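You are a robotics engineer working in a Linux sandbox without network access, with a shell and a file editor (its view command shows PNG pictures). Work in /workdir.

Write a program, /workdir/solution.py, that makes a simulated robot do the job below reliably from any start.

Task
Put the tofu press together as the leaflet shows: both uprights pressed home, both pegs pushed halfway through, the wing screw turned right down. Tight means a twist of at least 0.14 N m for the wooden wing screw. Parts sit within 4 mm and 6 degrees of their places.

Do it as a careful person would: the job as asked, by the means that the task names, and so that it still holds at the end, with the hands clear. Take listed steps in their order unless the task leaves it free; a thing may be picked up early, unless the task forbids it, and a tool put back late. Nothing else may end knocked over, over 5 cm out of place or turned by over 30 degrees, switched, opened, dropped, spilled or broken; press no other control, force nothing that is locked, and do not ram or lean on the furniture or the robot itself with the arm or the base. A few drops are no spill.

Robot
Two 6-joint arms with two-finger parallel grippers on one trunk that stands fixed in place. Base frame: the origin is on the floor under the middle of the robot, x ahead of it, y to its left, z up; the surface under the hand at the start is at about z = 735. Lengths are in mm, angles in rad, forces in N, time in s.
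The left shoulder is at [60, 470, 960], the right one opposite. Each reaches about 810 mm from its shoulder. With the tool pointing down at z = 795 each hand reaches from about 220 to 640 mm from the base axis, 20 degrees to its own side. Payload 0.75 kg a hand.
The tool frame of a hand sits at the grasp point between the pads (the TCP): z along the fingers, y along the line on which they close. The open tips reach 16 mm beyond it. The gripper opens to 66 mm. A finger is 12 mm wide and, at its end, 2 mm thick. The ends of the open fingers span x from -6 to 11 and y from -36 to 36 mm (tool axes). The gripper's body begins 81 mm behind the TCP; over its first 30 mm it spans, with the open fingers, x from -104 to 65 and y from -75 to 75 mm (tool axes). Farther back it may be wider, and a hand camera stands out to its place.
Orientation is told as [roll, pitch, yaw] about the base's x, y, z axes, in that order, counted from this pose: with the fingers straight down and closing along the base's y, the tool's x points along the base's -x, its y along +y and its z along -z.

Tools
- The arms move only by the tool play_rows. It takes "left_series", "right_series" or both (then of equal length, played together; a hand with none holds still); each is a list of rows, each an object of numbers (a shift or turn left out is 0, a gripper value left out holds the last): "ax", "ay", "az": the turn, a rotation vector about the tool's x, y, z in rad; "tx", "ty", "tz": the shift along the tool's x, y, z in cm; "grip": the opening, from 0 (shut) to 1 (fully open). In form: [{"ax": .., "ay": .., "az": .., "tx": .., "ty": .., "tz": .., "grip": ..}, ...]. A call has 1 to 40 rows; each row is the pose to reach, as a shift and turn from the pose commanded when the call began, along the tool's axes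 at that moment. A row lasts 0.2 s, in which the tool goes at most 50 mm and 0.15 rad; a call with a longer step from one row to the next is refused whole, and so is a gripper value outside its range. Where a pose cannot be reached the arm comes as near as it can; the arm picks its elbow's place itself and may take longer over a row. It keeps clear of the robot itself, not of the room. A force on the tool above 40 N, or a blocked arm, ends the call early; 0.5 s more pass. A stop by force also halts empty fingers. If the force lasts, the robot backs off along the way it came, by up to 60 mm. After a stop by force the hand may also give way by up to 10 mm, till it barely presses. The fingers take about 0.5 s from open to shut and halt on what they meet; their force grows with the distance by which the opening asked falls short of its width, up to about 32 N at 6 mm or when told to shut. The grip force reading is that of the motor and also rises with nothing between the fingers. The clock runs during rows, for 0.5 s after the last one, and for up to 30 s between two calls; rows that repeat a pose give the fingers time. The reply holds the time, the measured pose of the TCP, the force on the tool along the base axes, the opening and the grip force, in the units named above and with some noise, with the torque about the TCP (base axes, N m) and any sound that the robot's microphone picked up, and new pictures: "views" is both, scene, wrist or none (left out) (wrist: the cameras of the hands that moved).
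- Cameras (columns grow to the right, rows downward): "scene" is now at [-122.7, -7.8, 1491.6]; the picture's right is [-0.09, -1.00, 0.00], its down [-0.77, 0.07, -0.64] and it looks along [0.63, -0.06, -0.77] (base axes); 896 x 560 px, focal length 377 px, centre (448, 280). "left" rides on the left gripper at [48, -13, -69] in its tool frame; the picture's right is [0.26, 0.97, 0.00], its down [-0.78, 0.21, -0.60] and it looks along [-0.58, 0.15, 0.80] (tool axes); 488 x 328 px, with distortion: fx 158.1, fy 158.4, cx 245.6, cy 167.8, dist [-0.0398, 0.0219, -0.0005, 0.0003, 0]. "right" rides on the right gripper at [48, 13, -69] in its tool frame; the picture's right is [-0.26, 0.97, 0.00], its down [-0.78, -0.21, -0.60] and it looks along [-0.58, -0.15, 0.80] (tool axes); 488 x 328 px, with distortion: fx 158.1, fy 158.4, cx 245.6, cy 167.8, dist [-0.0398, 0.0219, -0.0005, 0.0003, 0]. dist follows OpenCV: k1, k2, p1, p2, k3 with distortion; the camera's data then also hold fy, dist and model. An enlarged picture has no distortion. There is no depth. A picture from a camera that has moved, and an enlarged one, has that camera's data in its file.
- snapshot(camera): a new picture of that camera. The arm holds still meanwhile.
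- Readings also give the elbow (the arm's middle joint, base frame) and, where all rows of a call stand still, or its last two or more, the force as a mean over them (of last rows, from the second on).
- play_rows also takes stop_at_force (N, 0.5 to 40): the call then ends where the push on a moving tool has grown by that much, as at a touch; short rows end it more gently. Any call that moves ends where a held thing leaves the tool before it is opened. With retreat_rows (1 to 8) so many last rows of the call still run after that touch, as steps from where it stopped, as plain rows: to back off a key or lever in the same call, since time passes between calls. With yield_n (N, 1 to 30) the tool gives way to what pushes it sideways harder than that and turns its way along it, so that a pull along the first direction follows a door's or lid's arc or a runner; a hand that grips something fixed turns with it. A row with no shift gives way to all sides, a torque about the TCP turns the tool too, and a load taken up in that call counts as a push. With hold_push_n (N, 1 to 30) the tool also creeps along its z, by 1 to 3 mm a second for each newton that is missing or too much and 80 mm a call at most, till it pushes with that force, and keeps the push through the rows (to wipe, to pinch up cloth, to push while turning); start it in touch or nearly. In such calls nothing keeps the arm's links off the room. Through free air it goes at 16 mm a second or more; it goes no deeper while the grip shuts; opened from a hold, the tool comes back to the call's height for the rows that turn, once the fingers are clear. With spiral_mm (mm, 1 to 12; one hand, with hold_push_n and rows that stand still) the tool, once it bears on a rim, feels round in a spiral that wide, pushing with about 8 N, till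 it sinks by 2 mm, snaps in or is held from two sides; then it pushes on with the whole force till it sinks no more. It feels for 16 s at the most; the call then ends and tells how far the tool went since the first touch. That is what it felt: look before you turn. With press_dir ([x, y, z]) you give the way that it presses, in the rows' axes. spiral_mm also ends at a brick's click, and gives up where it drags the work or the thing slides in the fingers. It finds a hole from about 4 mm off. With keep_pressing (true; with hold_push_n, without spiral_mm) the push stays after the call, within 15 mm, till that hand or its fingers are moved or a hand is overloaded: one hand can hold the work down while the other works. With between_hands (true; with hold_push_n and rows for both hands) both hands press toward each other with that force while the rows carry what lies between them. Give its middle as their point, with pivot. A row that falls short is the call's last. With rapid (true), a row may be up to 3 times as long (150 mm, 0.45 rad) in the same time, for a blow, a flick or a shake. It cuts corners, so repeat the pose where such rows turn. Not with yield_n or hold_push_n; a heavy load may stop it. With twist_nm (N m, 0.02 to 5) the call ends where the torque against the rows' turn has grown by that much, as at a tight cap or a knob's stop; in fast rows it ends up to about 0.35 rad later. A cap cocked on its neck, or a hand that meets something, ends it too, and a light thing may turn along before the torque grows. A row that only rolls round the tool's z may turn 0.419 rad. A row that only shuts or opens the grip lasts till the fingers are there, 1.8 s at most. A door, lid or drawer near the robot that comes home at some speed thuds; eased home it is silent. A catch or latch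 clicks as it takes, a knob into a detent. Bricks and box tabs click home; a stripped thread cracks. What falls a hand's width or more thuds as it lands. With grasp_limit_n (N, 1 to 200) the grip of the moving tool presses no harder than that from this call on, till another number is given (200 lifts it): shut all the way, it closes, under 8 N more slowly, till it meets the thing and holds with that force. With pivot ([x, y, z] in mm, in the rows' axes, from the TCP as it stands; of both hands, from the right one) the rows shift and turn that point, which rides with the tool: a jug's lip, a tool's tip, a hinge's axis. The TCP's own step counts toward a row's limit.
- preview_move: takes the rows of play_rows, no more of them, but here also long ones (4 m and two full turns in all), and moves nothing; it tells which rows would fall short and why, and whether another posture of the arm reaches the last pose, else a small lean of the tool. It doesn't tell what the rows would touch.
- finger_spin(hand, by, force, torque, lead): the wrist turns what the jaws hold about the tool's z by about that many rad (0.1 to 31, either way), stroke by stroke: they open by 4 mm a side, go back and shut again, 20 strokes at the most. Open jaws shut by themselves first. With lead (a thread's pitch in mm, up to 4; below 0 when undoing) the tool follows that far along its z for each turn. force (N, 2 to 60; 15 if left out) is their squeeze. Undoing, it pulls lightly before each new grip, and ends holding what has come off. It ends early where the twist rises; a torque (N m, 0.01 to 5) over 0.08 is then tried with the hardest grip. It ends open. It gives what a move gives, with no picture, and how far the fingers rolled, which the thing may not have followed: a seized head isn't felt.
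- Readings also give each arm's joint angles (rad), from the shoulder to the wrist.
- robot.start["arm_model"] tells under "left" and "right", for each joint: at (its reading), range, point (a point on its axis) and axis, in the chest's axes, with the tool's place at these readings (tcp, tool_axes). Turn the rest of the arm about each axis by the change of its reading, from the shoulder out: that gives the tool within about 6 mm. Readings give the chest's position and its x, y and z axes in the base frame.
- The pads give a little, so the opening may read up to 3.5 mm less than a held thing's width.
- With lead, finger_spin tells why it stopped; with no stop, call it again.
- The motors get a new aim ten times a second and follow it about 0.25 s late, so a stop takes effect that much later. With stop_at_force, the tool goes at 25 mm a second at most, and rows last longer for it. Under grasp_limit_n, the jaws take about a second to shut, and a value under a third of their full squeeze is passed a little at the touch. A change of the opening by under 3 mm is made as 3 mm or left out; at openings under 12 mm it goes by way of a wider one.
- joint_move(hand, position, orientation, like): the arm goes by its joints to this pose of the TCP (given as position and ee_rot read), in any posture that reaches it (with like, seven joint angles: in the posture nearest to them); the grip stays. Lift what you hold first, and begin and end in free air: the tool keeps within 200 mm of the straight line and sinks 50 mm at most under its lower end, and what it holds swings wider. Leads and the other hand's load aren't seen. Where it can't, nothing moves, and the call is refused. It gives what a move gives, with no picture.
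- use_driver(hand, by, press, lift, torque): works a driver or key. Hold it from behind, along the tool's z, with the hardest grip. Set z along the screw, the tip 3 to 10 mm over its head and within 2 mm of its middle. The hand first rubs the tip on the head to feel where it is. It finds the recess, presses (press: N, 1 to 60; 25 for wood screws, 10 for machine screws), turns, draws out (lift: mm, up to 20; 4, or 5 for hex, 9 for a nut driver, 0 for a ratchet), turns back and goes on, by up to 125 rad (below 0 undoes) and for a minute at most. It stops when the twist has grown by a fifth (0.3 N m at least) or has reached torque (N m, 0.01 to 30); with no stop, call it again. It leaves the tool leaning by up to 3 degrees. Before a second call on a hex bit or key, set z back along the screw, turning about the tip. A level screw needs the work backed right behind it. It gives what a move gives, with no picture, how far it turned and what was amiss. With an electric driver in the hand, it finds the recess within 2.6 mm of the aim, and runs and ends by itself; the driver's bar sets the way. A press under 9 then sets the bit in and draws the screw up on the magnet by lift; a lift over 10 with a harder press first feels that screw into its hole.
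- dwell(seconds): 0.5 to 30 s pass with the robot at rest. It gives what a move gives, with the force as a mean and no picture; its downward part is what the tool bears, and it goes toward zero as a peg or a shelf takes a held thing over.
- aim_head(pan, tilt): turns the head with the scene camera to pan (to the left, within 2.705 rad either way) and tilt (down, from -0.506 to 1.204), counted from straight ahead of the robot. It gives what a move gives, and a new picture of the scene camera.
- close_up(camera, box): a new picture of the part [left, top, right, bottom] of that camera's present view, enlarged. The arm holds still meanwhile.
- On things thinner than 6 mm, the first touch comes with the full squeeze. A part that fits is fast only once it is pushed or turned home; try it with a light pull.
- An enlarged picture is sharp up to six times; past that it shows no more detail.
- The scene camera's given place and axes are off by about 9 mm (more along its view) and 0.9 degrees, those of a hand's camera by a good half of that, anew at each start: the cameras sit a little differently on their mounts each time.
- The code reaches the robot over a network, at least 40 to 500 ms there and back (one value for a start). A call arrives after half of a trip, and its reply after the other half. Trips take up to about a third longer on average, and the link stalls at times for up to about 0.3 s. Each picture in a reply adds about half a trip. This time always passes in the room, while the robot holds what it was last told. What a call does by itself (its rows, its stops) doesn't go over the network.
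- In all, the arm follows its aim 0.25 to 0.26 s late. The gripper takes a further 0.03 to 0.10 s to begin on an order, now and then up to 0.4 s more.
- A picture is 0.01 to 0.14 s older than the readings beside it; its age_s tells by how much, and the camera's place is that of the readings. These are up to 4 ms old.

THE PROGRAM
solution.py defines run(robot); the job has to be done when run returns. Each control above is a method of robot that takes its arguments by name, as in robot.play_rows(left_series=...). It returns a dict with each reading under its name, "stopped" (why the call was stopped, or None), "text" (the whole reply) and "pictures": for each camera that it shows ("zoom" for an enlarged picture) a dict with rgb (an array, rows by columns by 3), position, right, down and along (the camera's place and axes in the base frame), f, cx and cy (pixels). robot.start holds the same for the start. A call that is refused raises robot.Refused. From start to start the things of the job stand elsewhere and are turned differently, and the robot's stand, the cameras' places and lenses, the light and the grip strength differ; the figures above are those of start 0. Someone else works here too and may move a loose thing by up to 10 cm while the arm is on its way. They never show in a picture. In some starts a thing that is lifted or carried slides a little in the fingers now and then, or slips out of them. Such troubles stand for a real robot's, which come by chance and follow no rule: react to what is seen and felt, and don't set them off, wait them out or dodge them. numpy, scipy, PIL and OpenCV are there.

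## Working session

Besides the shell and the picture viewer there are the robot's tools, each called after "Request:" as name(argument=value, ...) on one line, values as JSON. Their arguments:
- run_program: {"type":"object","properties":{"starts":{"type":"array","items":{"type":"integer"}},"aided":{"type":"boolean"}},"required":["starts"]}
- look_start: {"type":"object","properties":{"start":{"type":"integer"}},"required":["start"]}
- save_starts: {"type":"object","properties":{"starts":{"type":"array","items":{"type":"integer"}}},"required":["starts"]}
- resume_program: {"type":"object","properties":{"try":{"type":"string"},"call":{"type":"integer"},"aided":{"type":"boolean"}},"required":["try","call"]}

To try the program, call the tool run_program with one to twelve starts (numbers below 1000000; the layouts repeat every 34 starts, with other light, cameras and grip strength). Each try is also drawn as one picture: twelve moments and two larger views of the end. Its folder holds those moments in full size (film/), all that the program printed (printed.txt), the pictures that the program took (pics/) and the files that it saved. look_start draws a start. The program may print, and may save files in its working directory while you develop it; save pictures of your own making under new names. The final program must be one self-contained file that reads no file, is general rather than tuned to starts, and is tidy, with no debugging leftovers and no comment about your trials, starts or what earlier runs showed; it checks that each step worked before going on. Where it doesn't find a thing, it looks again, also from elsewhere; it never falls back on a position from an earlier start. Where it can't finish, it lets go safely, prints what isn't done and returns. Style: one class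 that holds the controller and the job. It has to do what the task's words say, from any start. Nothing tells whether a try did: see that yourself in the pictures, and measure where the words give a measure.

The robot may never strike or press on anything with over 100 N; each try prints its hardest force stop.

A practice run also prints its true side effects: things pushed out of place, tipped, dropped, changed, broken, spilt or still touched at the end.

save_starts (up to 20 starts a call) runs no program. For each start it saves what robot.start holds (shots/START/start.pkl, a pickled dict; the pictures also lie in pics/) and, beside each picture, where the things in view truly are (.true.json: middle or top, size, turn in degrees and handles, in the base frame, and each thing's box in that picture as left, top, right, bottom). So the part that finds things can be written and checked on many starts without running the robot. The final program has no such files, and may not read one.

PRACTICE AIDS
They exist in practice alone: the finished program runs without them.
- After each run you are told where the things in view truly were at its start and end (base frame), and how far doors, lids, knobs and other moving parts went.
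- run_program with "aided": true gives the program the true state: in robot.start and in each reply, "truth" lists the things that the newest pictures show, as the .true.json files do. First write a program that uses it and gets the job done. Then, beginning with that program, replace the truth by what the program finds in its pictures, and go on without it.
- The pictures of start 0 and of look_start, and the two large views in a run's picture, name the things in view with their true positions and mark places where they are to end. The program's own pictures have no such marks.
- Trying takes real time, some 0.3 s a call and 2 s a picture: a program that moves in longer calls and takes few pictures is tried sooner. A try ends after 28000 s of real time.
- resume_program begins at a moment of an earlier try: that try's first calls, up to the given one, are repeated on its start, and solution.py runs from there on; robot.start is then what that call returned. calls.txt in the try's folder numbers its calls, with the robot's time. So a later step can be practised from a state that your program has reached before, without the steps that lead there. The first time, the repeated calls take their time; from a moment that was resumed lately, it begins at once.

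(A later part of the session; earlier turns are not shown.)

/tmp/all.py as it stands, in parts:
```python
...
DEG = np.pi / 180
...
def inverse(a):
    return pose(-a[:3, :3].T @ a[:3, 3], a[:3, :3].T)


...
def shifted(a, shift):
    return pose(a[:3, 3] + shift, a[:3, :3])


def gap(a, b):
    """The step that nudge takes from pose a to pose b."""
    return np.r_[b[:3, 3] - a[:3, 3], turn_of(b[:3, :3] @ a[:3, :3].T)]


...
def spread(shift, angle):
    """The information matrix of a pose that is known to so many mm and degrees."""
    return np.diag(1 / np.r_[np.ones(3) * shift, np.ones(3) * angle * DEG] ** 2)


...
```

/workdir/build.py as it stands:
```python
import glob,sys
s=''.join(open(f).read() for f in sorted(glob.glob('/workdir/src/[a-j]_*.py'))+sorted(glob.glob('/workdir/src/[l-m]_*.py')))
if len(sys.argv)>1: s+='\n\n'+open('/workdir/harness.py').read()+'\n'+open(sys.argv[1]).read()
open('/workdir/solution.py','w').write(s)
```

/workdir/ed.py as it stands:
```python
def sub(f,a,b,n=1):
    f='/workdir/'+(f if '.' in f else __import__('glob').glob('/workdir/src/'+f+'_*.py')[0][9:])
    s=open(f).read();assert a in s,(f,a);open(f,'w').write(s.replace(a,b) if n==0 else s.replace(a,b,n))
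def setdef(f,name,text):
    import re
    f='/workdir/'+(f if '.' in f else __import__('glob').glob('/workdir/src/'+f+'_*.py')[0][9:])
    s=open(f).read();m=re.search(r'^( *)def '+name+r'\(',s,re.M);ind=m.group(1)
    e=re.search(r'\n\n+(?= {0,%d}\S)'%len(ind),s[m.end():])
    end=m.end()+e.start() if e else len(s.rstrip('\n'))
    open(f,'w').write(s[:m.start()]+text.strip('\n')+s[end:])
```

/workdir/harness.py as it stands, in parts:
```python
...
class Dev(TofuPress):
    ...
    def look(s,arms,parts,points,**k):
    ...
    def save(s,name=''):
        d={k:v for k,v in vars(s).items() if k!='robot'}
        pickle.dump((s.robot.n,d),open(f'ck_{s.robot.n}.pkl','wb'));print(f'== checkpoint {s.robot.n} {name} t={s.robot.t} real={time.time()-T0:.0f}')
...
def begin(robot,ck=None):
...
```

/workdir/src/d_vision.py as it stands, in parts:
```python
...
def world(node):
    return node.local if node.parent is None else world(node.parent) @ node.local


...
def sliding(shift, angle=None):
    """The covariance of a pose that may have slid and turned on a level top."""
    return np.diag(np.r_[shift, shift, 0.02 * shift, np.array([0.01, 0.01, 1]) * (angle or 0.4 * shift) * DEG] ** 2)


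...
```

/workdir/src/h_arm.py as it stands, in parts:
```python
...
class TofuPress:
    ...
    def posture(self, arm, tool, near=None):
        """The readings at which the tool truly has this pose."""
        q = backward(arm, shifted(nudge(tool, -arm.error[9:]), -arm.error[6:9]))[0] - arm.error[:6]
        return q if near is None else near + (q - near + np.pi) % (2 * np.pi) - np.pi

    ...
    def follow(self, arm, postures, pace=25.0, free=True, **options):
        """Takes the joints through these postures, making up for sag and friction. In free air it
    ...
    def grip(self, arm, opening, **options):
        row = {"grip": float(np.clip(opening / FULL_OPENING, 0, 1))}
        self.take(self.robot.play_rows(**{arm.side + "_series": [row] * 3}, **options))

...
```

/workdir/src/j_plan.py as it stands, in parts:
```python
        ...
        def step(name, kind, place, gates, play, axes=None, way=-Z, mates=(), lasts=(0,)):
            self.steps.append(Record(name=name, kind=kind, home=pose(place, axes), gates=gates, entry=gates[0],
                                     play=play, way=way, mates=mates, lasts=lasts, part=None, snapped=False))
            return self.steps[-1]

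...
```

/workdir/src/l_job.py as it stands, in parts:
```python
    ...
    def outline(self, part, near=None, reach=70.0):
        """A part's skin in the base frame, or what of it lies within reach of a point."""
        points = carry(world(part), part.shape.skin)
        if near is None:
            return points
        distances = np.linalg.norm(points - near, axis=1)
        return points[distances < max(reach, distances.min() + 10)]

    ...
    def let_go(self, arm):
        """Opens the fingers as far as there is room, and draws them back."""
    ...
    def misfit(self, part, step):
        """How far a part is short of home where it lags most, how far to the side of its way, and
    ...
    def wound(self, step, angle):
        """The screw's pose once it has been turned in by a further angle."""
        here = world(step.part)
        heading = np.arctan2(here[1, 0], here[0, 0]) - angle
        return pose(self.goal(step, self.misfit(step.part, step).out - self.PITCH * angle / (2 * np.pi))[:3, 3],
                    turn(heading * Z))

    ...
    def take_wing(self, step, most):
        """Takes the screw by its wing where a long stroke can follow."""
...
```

Request:
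resume_program(try="021_start18", call=883)

```text
start 18: the program crashed; ended at 1838 s after 20 calls; force stops 0; side effects: none; picture: runs/023_start18/film.png
truly, at the start (base frame, mm): long mould side middle [575.0, 270.0, 780.0], turned -90.0 degrees; short mould side middle [460.0, 270.0, 777.0], turned -90.0 degrees; locking peg middle [335.0, -230.0, 761.0], turned -90.0 degrees; long mould side middle [520.0, 270.0, 780.0], turned -90.0 degrees; short mould side middle [405.0, 270.0, 777.0], turned -90.0 degrees; locking peg middle [335.0, -285.0, 761.0], turned -90.0 degrees; pressing plate middle [455.0, -275.0, 766.0], turned -90.0 degrees; pressure block middle [393.0, -377.0, 775.0], turned 17.0 degrees; press beam middle [568.0, -335.0, 759.0], turned -90.0 degrees; press upright middle [359.0, 400.0, 760.0], turned 174.0 degrees; press upright middle [274.0, 309.0, 760.0], turned 170.0 degrees; wooden wing screw middle [485.0, -479.0, 762.0], turned -24.0 degrees; tofu press board middle [440.0, -30.0, 753.0], turned -90.0 degrees; tofu press base middle [490.0, -30.0, 759.0], turned -90.0 degrees; tofu press leaflet middle [749.0, -16.0, 868.0], turned -92.0 degrees
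truly, at the end (base frame, mm): long mould side middle [442.0, -30.0, 798.0], turned -90.0 degrees; short mould side middle [491.0, 36.0, 801.0], turned 1.0 degrees; locking peg middle [491.0, 78.0, 876.0], turned 89.0 degrees; long mould side middle [542.0, -28.0, 798.0], turned -90.0 degrees; short mould side middle [492.0, -94.0, 801.0], turned -179.0 degrees; locking peg middle [484.0, -138.0, 876.0], turned -87.0 degrees; pressing plate middle [491.0, -30.0, 790.0], turned -90.0 degrees; pressure block middle [491.0, -30.0, 809.0], turned 112.0 degrees; press beam middle [493.0, -28.0, 859.0], turned -90.0 degrees; press upright middle [492.0, 79.0, 824.0], turned 90.0 degrees; press upright middle [493.0, -137.0, 824.0], turned 90.0 degrees; wooden wing screw middle [493.0, -28.0, 873.0], turned 119.0 degrees; tofu press base middle [492.0, -29.0, 759.0], turned -90.0 degrees; tofu press board middle [440.0, -30.0, 753.0], turned -90.0 degrees; tofu press leaflet middle [749.0, -16.0, 868.0], turned -92.0 degrees; five-dot tile middle [289.0, 660.0, 740.0], turned 0.0 degrees
{'OPENBLAS_NUM_THREADS': '1', 'OMP_NUM_THREADS': '1'} 2
   STOPPED 884 play_rows stopped in row 5 (right hand): the torque grew by the amount asked; the commanded pose is now the measured one
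the right arm was stopped: stopped in row 5 (right hand): the torque grew by the amount asked; the commanded pose is now the measured one
   884 t 1805.9 out 0.3 heading 69.9 base [489.88 -34.62] 0.0 [-10.1  -6.4  -0.1] [ 0.07 -0.24 -0.12] gap 52.9
   885 t 1808.0 out -0.1 heading 59.4 base [489.88 -34.62] 0.0 [9.3 6.3 1. ] [0.15 0.49 0.06] gap 52.9
   886 t 1810.2 out -0.4 heading 49.1 base [489.88 -34.62] 0.0 [7.8 5.1 0.6] [0.18 0.33 0.03] gap 52.9
   887 t 1812.5 out -0.7 heading 38.5 base [489.88 -34.62] 0.0 [-10.8 -12.6   4.1] [ 0.49 -0.03  0.11] gap 52.9
   888 t 1814.6 out -0.8 heading 28.2 base [489.88 -34.62] 0.0 [ -8.9 -11.7   3.6] [0.58 0.12 0.29] gap 52.9
  look 890 base 1.00 0.5mm/0.0 | tool 0.1mm/0.0 | beam 0.4mm/0.1 0.97 | wing screw 2.4mm/1.2 0.81 (5.1s)
   890 t 1814.6 out -3.1 heading 27.4 base [490.25 -34.25] -0.0 [ -8.9 -11.7   3.6] [0.58 0.12 0.29] gap 52.9
  look 893 base 0.99 0.2mm/0.1 | tool 0.4mm/0.1 | wing screw 2.2mm/25.3 0.47 | beam 0.1mm/0.1 0.97 (4.2s)
   893 t 1818.2 out -4.2 heading 2.6 base [490.17 -34.09] 0.1 [-1.2 -2.1  2.5] [-0.08  0.14 -0.11] gap 65.8
  look 899 base 0.98 0.3mm/0.0 | tool 0.3mm/0.1 | wing screw 0.1mm/10.7 0.49 | beam 0.0mm/0.0 0.98 (3.3s)
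   899 t 1827.3 out -4.2 heading 13.3 base [490.14 -34.35] 0.0 [ 6.7  9.  -0.9] [-0.19  0.19 -0.11] gap 65.8
  look 903 base 0.97 0.1mm/0.0 | tool 1.0mm/0.2 | wing screw 0.7mm/2.8 0.38 (3.2s)
Traceback (most recent call last):
  File "solution.py", line 1918, in run
    p=c.take_wing(st,1.6);print(p.arm.side,part.width,p.angle/DEG);c.save();rep(arm)
  File "solution.py", line 1806, in take_wing
    self.close_on(arm, part, index, looks=1)
    ~~~~~~~~~~~~~^^^^^^^^^^^^^^^^^^^^^^^^^^^
  File "solution.py", line 1577, in close_on
    raise Trouble(f"the {kind.name} is not where it was")
<run_path>.Trouble: the wing screw is not where it was
```

```bash
cd /workdir; cat runs/023*/printed.txt | cut -c1-170
```

```text
{'OPENBLAS_NUM_THREADS': '1', 'OMP_NUM_THREADS': '1'} 2
   STOPPED 884 play_rows stopped in row 5 (right hand): the torque grew by the amount asked; the commanded pose is now the measured one
the right arm was stopped: stopped in row 5 (right hand): the torque grew by the amount asked; the commanded pose is now the measured one
   884 t 1805.9 out 0.3 heading 69.9 base [489.88 -34.62] 0.0 [-10.1  -6.4  -0.1] [ 0.07 -0.24 -0.12] gap 52.9
   885 t 1808.0 out -0.1 heading 59.4 base [489.88 -34.62] 0.0 [9.3 6.3 1. ] [0.15 0.49 0.06] gap 52.9
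   886 t 1810.2 out -0.4 heading 49.1 base [489.88 -34.62] 0.0 [7.8 5.1 0.6] [0.18 0.33 0.03] gap 52.9
   887 t 1812.5 out -0.7 heading 38.5 base [489.88 -34.62] 0.0 [-10.8 -12.6   4.1] [ 0.49 -0.03  0.11] gap 52.9
   888 t 1814.6 out -0.8 heading 28.2 base [489.88 -34.62] 0.0 [ -8.9 -11.7   3.6] [0.58 0.12 0.29] gap 52.9
  look 890 base 1.00 0.5mm/0.0 | tool 0.1mm/0.0 | beam 0.4mm/0.1 0.97 | wing screw 2.4mm/1.2 0.81 (5.1s)
   890 t 1814.6 out -3.1 heading 27.4 base [490.25 -34.25] -0.0 [ -8.9 -11.7   3.6] [0.58 0.12 0.29] gap 52.9
  look 893 base 0.99 0.2mm/0.1 | tool 0.4mm/0.1 | wing screw 2.2mm/25.3 0.47 | beam 0.1mm/0.1 0.97 (4.2s)
   893 t 1818.2 out -4.2 heading 2.6 base [490.17 -34.09] 0.1 [-1.2 -2.1  2.5] [-0.08  0.14 -0.11] gap 65.8
  look 899 base 0.98 0.3mm/0.0 | tool 0.3mm/0.1 | wing screw 0.1mm/10.7 0.49 | beam 0.0mm/0.0 0.98 (3.3s)
   899 t 1827.3 out -4.2 heading 13.3 base [490.14 -34.35] 0.0 [ 6.7  9.  -0.9] [-0.19  0.19 -0.11] gap 65.8
  look 903 base 0.97 0.1mm/0.0 | tool 1.0mm/0.2 | wing screw 0.7mm/2.8 0.38 (3.2s)
Traceback (most recent call last):
  File "solution.py", line 1918, in run
    p=c.take_wing(st,1.6);print(p.arm.side,part.width,p.angle/DEG);c.save();rep(arm)
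  File "solution.py", line 1806, in take_wing
    self.close_on(arm, part, index, looks=1)
    ~~~~~~~~~~~~~^^^^^^^^^^^^^^^^^^^^^^^^^^^
  File "solution.py", line 1577, in close_on
    raise Trouble(f"the {kind.name} is not where it was")
<run_path>.Trouble: the wing screw is not where it was
```

```bash
cd /workdir; cat > /tmp/e.py <<'E'
from ed import *
setdef('l','stroke','''
    def rethread(self, step, angle, doubt):
        """Takes the screw to have turned by an angle, give or take so many degrees."""
        part = step.part
        part.local, part.parent = inverse(self.base.local) @ self.wound(step, angle), self.base
        part.doubt = np.linalg.inv(spread(np.array([0.2, 0.2, 0.6]), np.array([0.3, 0.3, doubt])))

    def stroke(self, arm, step, angle, sink, **options):
        """Turns the screw with the hand that holds its wing; tells whether the twist ended that."""
        start, postures = arm.tool.local.copy(), [arm.q]
        grasp = inverse(self.wound(step, 0)) @ start
        for part_of in np.linspace(0, angle, int(angle / 0.12) + 2)[1:]:
            postures.append(self.posture(arm, shifted(self.wound(step, part_of) @ grasp, -sink * Z), postures[-1]))
        try:
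            self.follow(arm, postures[1:], 20.0, free=False, **options)
        except Trouble as trouble:
            if "torque" not in str(trouble):
                raise
            return True
        finally:
            self.rethread(step, -gap(start, arm.tool.local)[5], 4)
            self.base.doubt = self.base.doubt + sliding(1.0)
        return False
''')
E
PYTHONPATH=. python3 /tmp/e.py
cat > x4.py <<'E'
def run(robot):
    c=begin(robot,'021_start18/ck_883.pkl');st=c.steps[11];part=st.part;c.log2=[];arm=c.arms[1]
    def rep(arm):
        w=world(part);b=c.base.local;m=c.misfit(part,st);print(f'   {c.robot.n} t {c.robot.t} out {m.out:.1f} heading {np.arctan2(w[1,0],w[0,0])/DEG:.1f} base',b[:2,3],f'{np.arctan2(b[1,0],b[0,0])/DEG:.1f}',arm.force,arm.torque,f'gap {arm.opening}')
    def see(arm,s=4):
        c.rethread(st,0,s)
        c.base.doubt=c.base.doubt+sliding(1.5,3);c.look([arm],[part],c.outline(part));rep(arm)
    def go(a,**k):
        print('go',a,k,c.stroke(arm,st,a*DEG,0,**k));rep(arm)
    def heading():
        w=world(part);return np.arctan2(w[1,0],w[0,0])/DEG
    c.rethread(st,0,2);go(20);end=-14
    for tw in (0.1,0.14,0.18,0.22,0.3):
        if heading()-end<15:
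            c.let_go(arm);see(arm,20)
            p=c.take_wing(st,1.6);print(p.arm.side,part.width,p.angle/DEG);c.rethread(st,0,2);c.save();rep(arm);end=heading()-p.angle/DEG
        go(min(heading()-end,60),twist_nm=tw);see(arm)
        c.grip(arm,part.width+9);see(arm,15);c.grip(arm,0)
        if abs(c.base.local[1,0])>.1: break
    c.let_go(arm);see(arm,30)
    import resource;print(resource.getrusage(0).ru_maxrss/1000,'MB')
E
python3 build.py x4.py
```

```text
(no output)
```

Request:
resume_program(try="021_start18", call=883)

```text
start 18: the program ran to its end; ended at 1864 s after 36 calls; force stops 0; side effects: none; picture: runs/024_start18/film.png
truly, at the start (base frame, mm): long mould side middle [575.0, 270.0, 780.0], turned -90.0 degrees; short mould side middle [460.0, 270.0, 777.0], turned -90.0 degrees; locking peg middle [335.0, -230.0, 761.0], turned -90.0 degrees; long mould side middle [520.0, 270.0, 780.0], turned -90.0 degrees; short mould side middle [405.0, 270.0, 777.0], turned -90.0 degrees; locking peg middle [335.0, -285.0, 761.0], turned -90.0 degrees; pressing plate middle [455.0, -275.0, 766.0], turned -90.0 degrees; pressure block middle [393.0, -377.0, 775.0], turned 17.0 degrees; press beam middle [568.0, -335.0, 759.0], turned -90.0 degrees; press upright middle [359.0, 400.0, 760.0], turned 174.0 degrees; press upright middle [274.0, 309.0, 760.0], turned 170.0 degrees; wooden wing screw middle [485.0, -479.0, 762.0], turned -24.0 degrees; tofu press board middle [440.0, -30.0, 753.0], turned -90.0 degrees; tofu press base middle [490.0, -30.0, 759.0], turned -90.0 degrees; tofu press leaflet middle [749.0, -16.0, 868.0], turned -92.0 degrees
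truly, at the end (base frame, mm): long mould side middle [436.0, -25.0, 798.0], turned -96.0 degrees; short mould side middle [493.0, 35.0, 801.0], turned -5.0 degrees; locking peg middle [496.0, 78.0, 876.0], turned 84.0 degrees; long mould side middle [536.0, -34.0, 798.0], turned -96.0 degrees; short mould side middle [480.0, -94.0, 801.0], turned 175.0 degrees; locking peg middle [469.0, -136.0, 876.0], turned -93.0 degrees; pressing plate middle [486.0, -30.0, 790.0], turned -96.0 degrees; pressure block middle [485.0, -30.0, 809.0], turned 105.0 degrees; press beam middle [487.0, -29.0, 859.0], turned -96.0 degrees; press upright middle [498.0, 78.0, 824.0], turned 83.0 degrees; press upright middle [475.0, -137.0, 824.0], turned 84.0 degrees; wooden wing screw middle [487.0, -29.0, 873.0], turned 99.0 degrees; tofu press base middle [487.0, -29.0, 759.0], turned -96.0 degrees; tofu press board middle [440.0, -30.0, 753.0], turned -90.0 degrees; tofu press leaflet middle [749.0, -16.0, 868.0], turned -92.0 degrees; five-dot tile middle [289.0, 660.0, 740.0], turned 0.0 degrees
go 20 {} False
   884 t 1805.6 out -0.0 heading 59.4 base [489.88 -34.62] 0.0 [10.1  8.5 -2.4] [0.   0.18 0.07] gap 52.9
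go 60 {'twist_nm': 0.1} False
   885 t 1811.8 out -0.8 heading 2.5 base [489.88 -34.62] 0.0 [ -6.9 -12.    1.1] [0.11 0.   0.82] gap 54.1
  look 887 base 0.99 2.2mm/1.7 | tool 0.6mm/0.3 | wing screw 0.1mm/0.4 0.71 (4.7s)
   887 t 1811.8 out -0.7 heading 0.4 base [487.79 -33.8 ] -1.7 [ -6.9 -12.    1.1] [0.11 0.   0.82] gap 54.1
  look 890 base 0.99 0.1mm/0.0 | tool 0.2mm/0.0 | wing screw 0.1mm/0.8 0.75 (3.8s)
   890 t 1815.1 out -0.8 heading -0.4 base [487.69 -33.86] -1.7 [-2.7 -2.6  2.4] [-0.22  0.01 -0.09] gap 63.1
  look 897 base 0.99 0.1mm/0.0 | tool 0.1mm/0.1 | wing screw 0.4mm/13.3 0.84 (3.1s)
   897 t 1825.8 out -0.3 heading 12.9 base [487.7  -33.73] -1.7 [ 9.  14.8 -1.4] [-0.13  0.13 -0.18] gap 66.0
  look 901 base 0.99 0.3mm/0.0 | tool 0.8mm/0.2 | wing screw 0.1mm/0.3 0.79 (2.6s)
right 15.0 91.67324722093171
== checkpoint 906  t=1847.4 real=100
   906 t 1847.4 out -0.4 heading 13.1 base [487.9 -33.9] -1.7 [ 4.   2.9 -0.4] [ 0.   -0.04 -0.03] gap 12.9
   STOPPED 907 play_rows stopped in row 7 (right hand): the torque grew by the amount asked; the commanded pose is now the measured one
go 60 {'twist_nm': 0.14} True
   907 t 1850.7 out -0.6 heading 0.4 base [487.9 -33.9] -1.7 [-8.5 -6.   0.7] [0.15 0.   0.41] gap 14.7
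  look 909 base 0.99 3.4mm/4.5 | tool 0.4mm/0.2 | wing screw 0.4mm/5.8 0.54 (3.7s)
   909 t 1850.7 out -1.0 heading 1.7 base [484.58 -34.64] -6.2 [-8.5 -6.   0.7] [0.15 0.   0.41] gap 14.7
  look 912 base 0.99 0.2mm/0.0 | tool 0.4mm/0.1 | wing screw 0.6mm/6.6 0.83 (3.5s)
   912 t 1853.8 out -0.4 heading 8.2 base [484.42 -34.68] -6.2 [-3.4 -3.  -0.1] [0.02 0.15 0.06] gap 24.6
  look 919 base 0.87 0.2mm/0.1 | tool 0.4mm/0.1 | wing screw 0.1mm/0.3 0.84 (3.5s)
   919 t 1863.7 out -0.4 heading 7.8 base [484.45 -34.47] -6.3 [10.3  6.  -1.1] [ 0.1  -0.02 -0.06] gap 35.7
230.228 MB
```

```bash
cd /workdir; cat runs/024*/printed.txt | cut -c1-140 | head -40
```

```text
go 20 {} False
   884 t 1805.6 out -0.0 heading 59.4 base [489.88 -34.62] 0.0 [10.1  8.5 -2.4] [0.   0.18 0.07] gap 52.9
go 60 {'twist_nm': 0.1} False
   885 t 1811.8 out -0.8 heading 2.5 base [489.88 -34.62] 0.0 [ -6.9 -12.    1.1] [0.11 0.   0.82] gap 54.1
  look 887 base 0.99 2.2mm/1.7 | tool 0.6mm/0.3 | wing screw 0.1mm/0.4 0.71 (4.7s)
   887 t 1811.8 out -0.7 heading 0.4 base [487.79 -33.8 ] -1.7 [ -6.9 -12.    1.1] [0.11 0.   0.82] gap 54.1
  look 890 base 0.99 0.1mm/0.0 | tool 0.2mm/0.0 | wing screw 0.1mm/0.8 0.75 (3.8s)
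   890 t 1815.1 out -0.8 heading -0.4 base [487.69 -33.86] -1.7 [-2.7 -2.6  2.4] [-0.22  0.01 -0.09] gap 63.1
  look 897 base 0.99 0.1mm/0.0 | tool 0.1mm/0.1 | wing screw 0.4mm/13.3 0.84 (3.1s)
   897 t 1825.8 out -0.3 heading 12.9 base [487.7  -33.73] -1.7 [ 9.  14.8 -1.4] [-0.13  0.13 -0.18] gap 66.0
  look 901 base 0.99 0.3mm/0.0 | tool 0.8mm/0.2 | wing screw 0.1mm/0.3 0.79 (2.6s)
right 15.0 91.67324722093171
== checkpoint 906  t=1847.4 real=100
   906 t 1847.4 out -0.4 heading 13.1 base [487.9 -33.9] -1.7 [ 4.   2.9 -0.4] [ 0.   -0.04 -0.03] gap 12.9
   STOPPED 907 play_rows stopped in row 7 (right hand): the torque grew by the amount asked; the commanded pose is now the measured one
go 60 {'twist_nm': 0.14} True
   907 t 1850.7 out -0.6 heading 0.4 base [487.9 -33.9] -1.7 [-8.5 -6.   0.7] [0.15 0.   0.41] gap 14.7
  look 909 base 0.99 3.4mm/4.5 | tool 0.4mm/0.2 | wing screw 0.4mm/5.8 0.54 (3.7s)
   909 t 1850.7 out -1.0 heading 1.7 base [484.58 -34.64] -6.2 [-8.5 -6.   0.7] [0.15 0.   0.41] gap 14.7
  look 912 base 0.99 0.2mm/0.0 | tool 0.4mm/0.1 | wing screw 0.6mm/6.6 0.83 (3.5s)
   912 t 1853.8 out -0.4 heading 8.2 base [484.42 -34.68] -6.2 [-3.4 -3.  -0.1] [0.02 0.15 0.06] gap 24.6
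  look 919 base 0.87 0.2mm/0.1 | tool 0.4mm/0.1 | wing screw 0.1mm/0.3 0.84 (3.5s)
   919 t 1863.7 out -0.4 heading 7.8 base [484.45 -34.47] -6.3 [10.3  6.  -1.1] [ 0.1  -0.02 -0.06] gap 35.7
230.228 MB
```

```bash
cd /workdir; cat dev.py; cat offplan.py; ls runs/022_start4/pics | head -30; cat runs/022_start4/pics/005*.json; ls runs; cat tab2.py | head -20
```

```text
import glob,pickle,json,sys,time
_src=''.join(open(f).read() for f in sorted(glob.glob('/workdir/src/[a-m]_*.py')));open('/tmp/all.py','w').write(_src)
exec(compile(_src,'/tmp/all.py','exec'))
np.set_printoptions(precision=2,suppress=True,linewidth=170)
def draw(view,things,blockers=None,scale=1,res=None):
    im=cv2.resize(view.rgb[...,::-1].copy(),None,fx=scale,fy=scale,interpolation=cv2.INTER_CUBIC)
    S=solids_of(blockers if blockers is not None else things)
    for t in things:
        if view.eye.name not in getattr(t,'seen_by',(view.eye.name,)): continue
        g=visible_edges(view,t,S)
        if not len(g.pixels): continue
        find_edges(g,1.5)
        for p,o,s,sc,w in zip(g.pixels,g.offset,g.strength,g.scale,g.weight):
            c=(0,255,0) if s>0 and abs(o)<max(1,.5*sc) else (0,0,255) if s>0 else (255,0,255)
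            if w<.3: c=(255,255,0)
            cv2.circle(im,tuple(np.round(((p+.5)*scale-.5)*16).astype(int)),16,c,-1,cv2.LINE_AA,4)
    return im
def tile(ims,cols,out='/workdir/m.png'):
    w=max(i.shape[1] for i in ims);h=max(i.shape[0] for i in ims)
    M=np.zeros((h*((len(ims)+cols-1)//cols),w*cols,3),np.uint8)
    for k,i in enumerate(ims): M[(k//cols)*h:(k//cols)*h+i.shape[0],(k%cols)*w:(k%cols)*w+i.shape[1]]=i
    cv2.imwrite(out,M)
def ortho(view,O,U,V,ur,vr,s=5,grid=10):
    u=np.arange(ur[0],ur[1],1/s);v=np.arange(vr[0],vr[1],1/s)
    P=np.array(O)+u[None,:,None]*np.array(U)+v[:,None,None]*np.array(V)
    px=project(view,P)[0].astype(np.float32)
    im=cv2.remap(view.rgb[...,::-1].copy(),px,None,cv2.INTER_CUBIC);ov=im.copy()
    for a in range(int(np.ceil(ur[0]/grid))*grid,int(ur[1]),grid):
        x=int(round((a-ur[0])*s));cv2.line(ov,(x,0),(x,len(v)),(255,255,255));cv2.putText(im,str(a),(x-8,10),0,.33,(0,255,255))
    for a in range(int(np.ceil(vr[0]/grid))*grid,int(vr[1]),grid):
        y=int(round((a-vr[0])*s));cv2.line(ov,(0,y),(len(u),y),(255,255,255));cv2.putText(im,str(a),(0,y+3),0,.33,(0,255,255))
    return cv2.addWeighted(im,.75,ov,.25,0)
exec(open('/workdir/dev.py').read())
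def truth(s):
    th=[]
    for c in ['scene','left','right']:
        for t in json.load(open(f'/workdir/shots/{s}/pics/000_{c}.true.json'))['things']:
            if not any(u['name']==t['name'] and u['centre']==t['centre'] for u in th): th.append(t)
    return th
_K=kinds_of_part();kinds_of_part=lambda:_K
def setup(s):
    st=pickle.load(open(f'/workdir/shots/{s}/start.pkl','rb'));c=TofuPress(Record(start=st));th=truth(s)
    b=[t for t in th if t['name']=='long mould side'];B=[max(t['centre'][0] for t in b)-85,b[0]['centre'][1]-300,771]
    c.base=frame(pose(B),shape=base_shape());c.board=frame(pose(),c.base,board_shape());c.table=frame(pose(),c.base,table_shape());k=c.kinds
    stowed = [(k.long, pose((x, 300, 9))) for x in (30, 85)]+[(k.short, pose((x, 300, 6), turn(np.pi*X))) for x in (-30, -85)]+[(k.peg, pose((-155, y, -10), turn(np.pi / 2 * Y))) for y in (-200, -255)]
    c.parts=[c.new_part(a,c.base.local@p) for a,p in stowed]
    N={'press upright':k.upright,'pressing plate':k.plate,'pressure block':k.block,'press beam':k.beam,'wooden wing screw':k.screw}
    for t in th:
        if t['name'] in N:
            R=turn((t['yaw']+90)*DEG*Z)
            if t['tilt']: R=R@turn(t['tilt']*DEG*Y)
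            if t['name']=='press upright' and t['tilt']: R=turn(t['yaw']*DEG*Z)@turn(t['tilt']*DEG*Y)@turn(np.pi/2*Z)
            c.parts.append(c.new_part(N[t['name']],pose(t['centre'],R)))
    for a in c.arms: a.q=backward(a,c.rest_pose(a))[0];c.pose_arm(a)
    c.lay_out_steps();return c,B
if __name__=='__main__':
  for s in map(int,sys.argv[1:]):
    c,B=setup(s);t0=time.time();o=f'{s} {B[:2]}'
    for st in c.steps:
        ps=[p for p in c.parts if p.kind is st.kind and not p.step]
        if not ps: o+=' ?';continue
        plans=[(c.plan_pick(p,st),p) for p in ps];pl,p=min(plans,key=lambda a:a[0].cost)
        k=p.kind;g=k.grasps[pl.index];v=c.values(p,st)[pl.arm.side][pl.index]
        tilt=np.arccos(-(world(p)@g)[2,2])/DEG
        o+=f" | {st.name[:9]} {pl.arm.side[0]}{pl.cost:.0f} w{k.widths[pl.index]:.0f} t{tilt:.0f}"+('L' if abs(pl.lean[1,2])>.01 else '')
        if not pl.direct:
            l0=p.local;p.local=inverse(g);p.parent=pl.arm.tool;p.width=k.widths[pl.index];p.opening=k.openings[pl.index]
            try:
                m=c.plan_meeting(pl.arm,p,st);o+=f" H{m.cost:.0f} w{k.widths[m.index]:.0f}"+('' if np.isfinite(c.values(p,st)[c.other(pl.arm).side][m.index]) else ' BRIDGE')
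            except Trouble: o+=' NOMEET'
            p.parent=None
        p.local=c.goal(st);p.home=st.home;p.step=st;st.part=p
    print(o,round(time.time()-t0),flush=True)
000_left.json
000_left.png
000_right.json
000_right.png
000_scene.json
000_scene.png
004_scene.json
004_scene.png
005_zoom.json
005_zoom.png
006_zoom.json
006_zoom.png
007_zoom.json
007_zoom.png
008_zoom.json
008_zoom.png
010_zoom.json
010_zoom.png
012_zoom.json
012_zoom.png
014_zoom.json
014_zoom.png
016_zoom.json
016_zoom.png
017_zoom.json
017_zoom.png
020_zoom.json
020_zoom.png
023_zoom.json
023_zoom.png
{"position": [-116.7, 0.0, 1490.3], "right": [0.0006, -1.0, 0.0], "down": [-0.7507, -0.0005, -0.6607], "along": [0.6607, 0.0004, -0.7507], "f": 1293.0, "cx": 757.4, "cy": 132.6, "age_s": 0.046}002_start1
004_start0
005_start0
006_start0
007_start15
007_start18
007_start3
008_start1
008_start18
009_start1
010_start1
011_start18
012_start18
013_start18
014_start18
015_start18
016_start18
017_start18
018_start18
019_start18
020_start18
021_start18
022_start10
022_start12
022_start4
022_start7
023_start18
024_start18
import json
for s in range(23,34):
    th=[]
    for c in ['scene','left','right']:
        for t in json.load(open(f'shots/{s}/pics/000_{c}.true.json'))['things']:
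            if not any(u['name']==t['name'] and u['centre']==t['centre'] for u in th): th.append(t)
    b=[t for t in th if t['name']=='long mould side'];B=[max(t['centre'][0] for t in b)-85,b[0]['centre'][1]-300,771]
    o=f'{s} B{B[0]:.0f},{B[1]:.0f}'
    for n,k in(('press upright','U'),('pressing plate','P'),('pressure block','K'),('press beam','M'),('wooden wing screw','S')):
        for t in th:
            if t['name']==n: o+=f" {k}({t['centre'][0]-B[0]:.0f},{t['centre'][1]-B[1]:.0f},{t['centre'][2]-B[2]:.0f}|{t['yaw']:.0f},{t['tilt']:.0f})"
    print(o)
```

```bash
cd /workdir
cat > solution.py <<'E'
import numpy as np, time
def run(robot):
    t=time.time()
    for s,k in(('left',1),('right',-1)):
        robot.joint_move(hand=s,position=[300,600*k,1050],orientation=[0,0,0])
    robot.aim_head(pan=0.0,tilt=0.85)
    for y in (170,310):
        for x in (112,336,560): robot.close_up(camera='scene',box=[x,y,x+224,y+140])
    print(round(t)%10000,round(time.time()-t))
E
```

```text
(no output)
```

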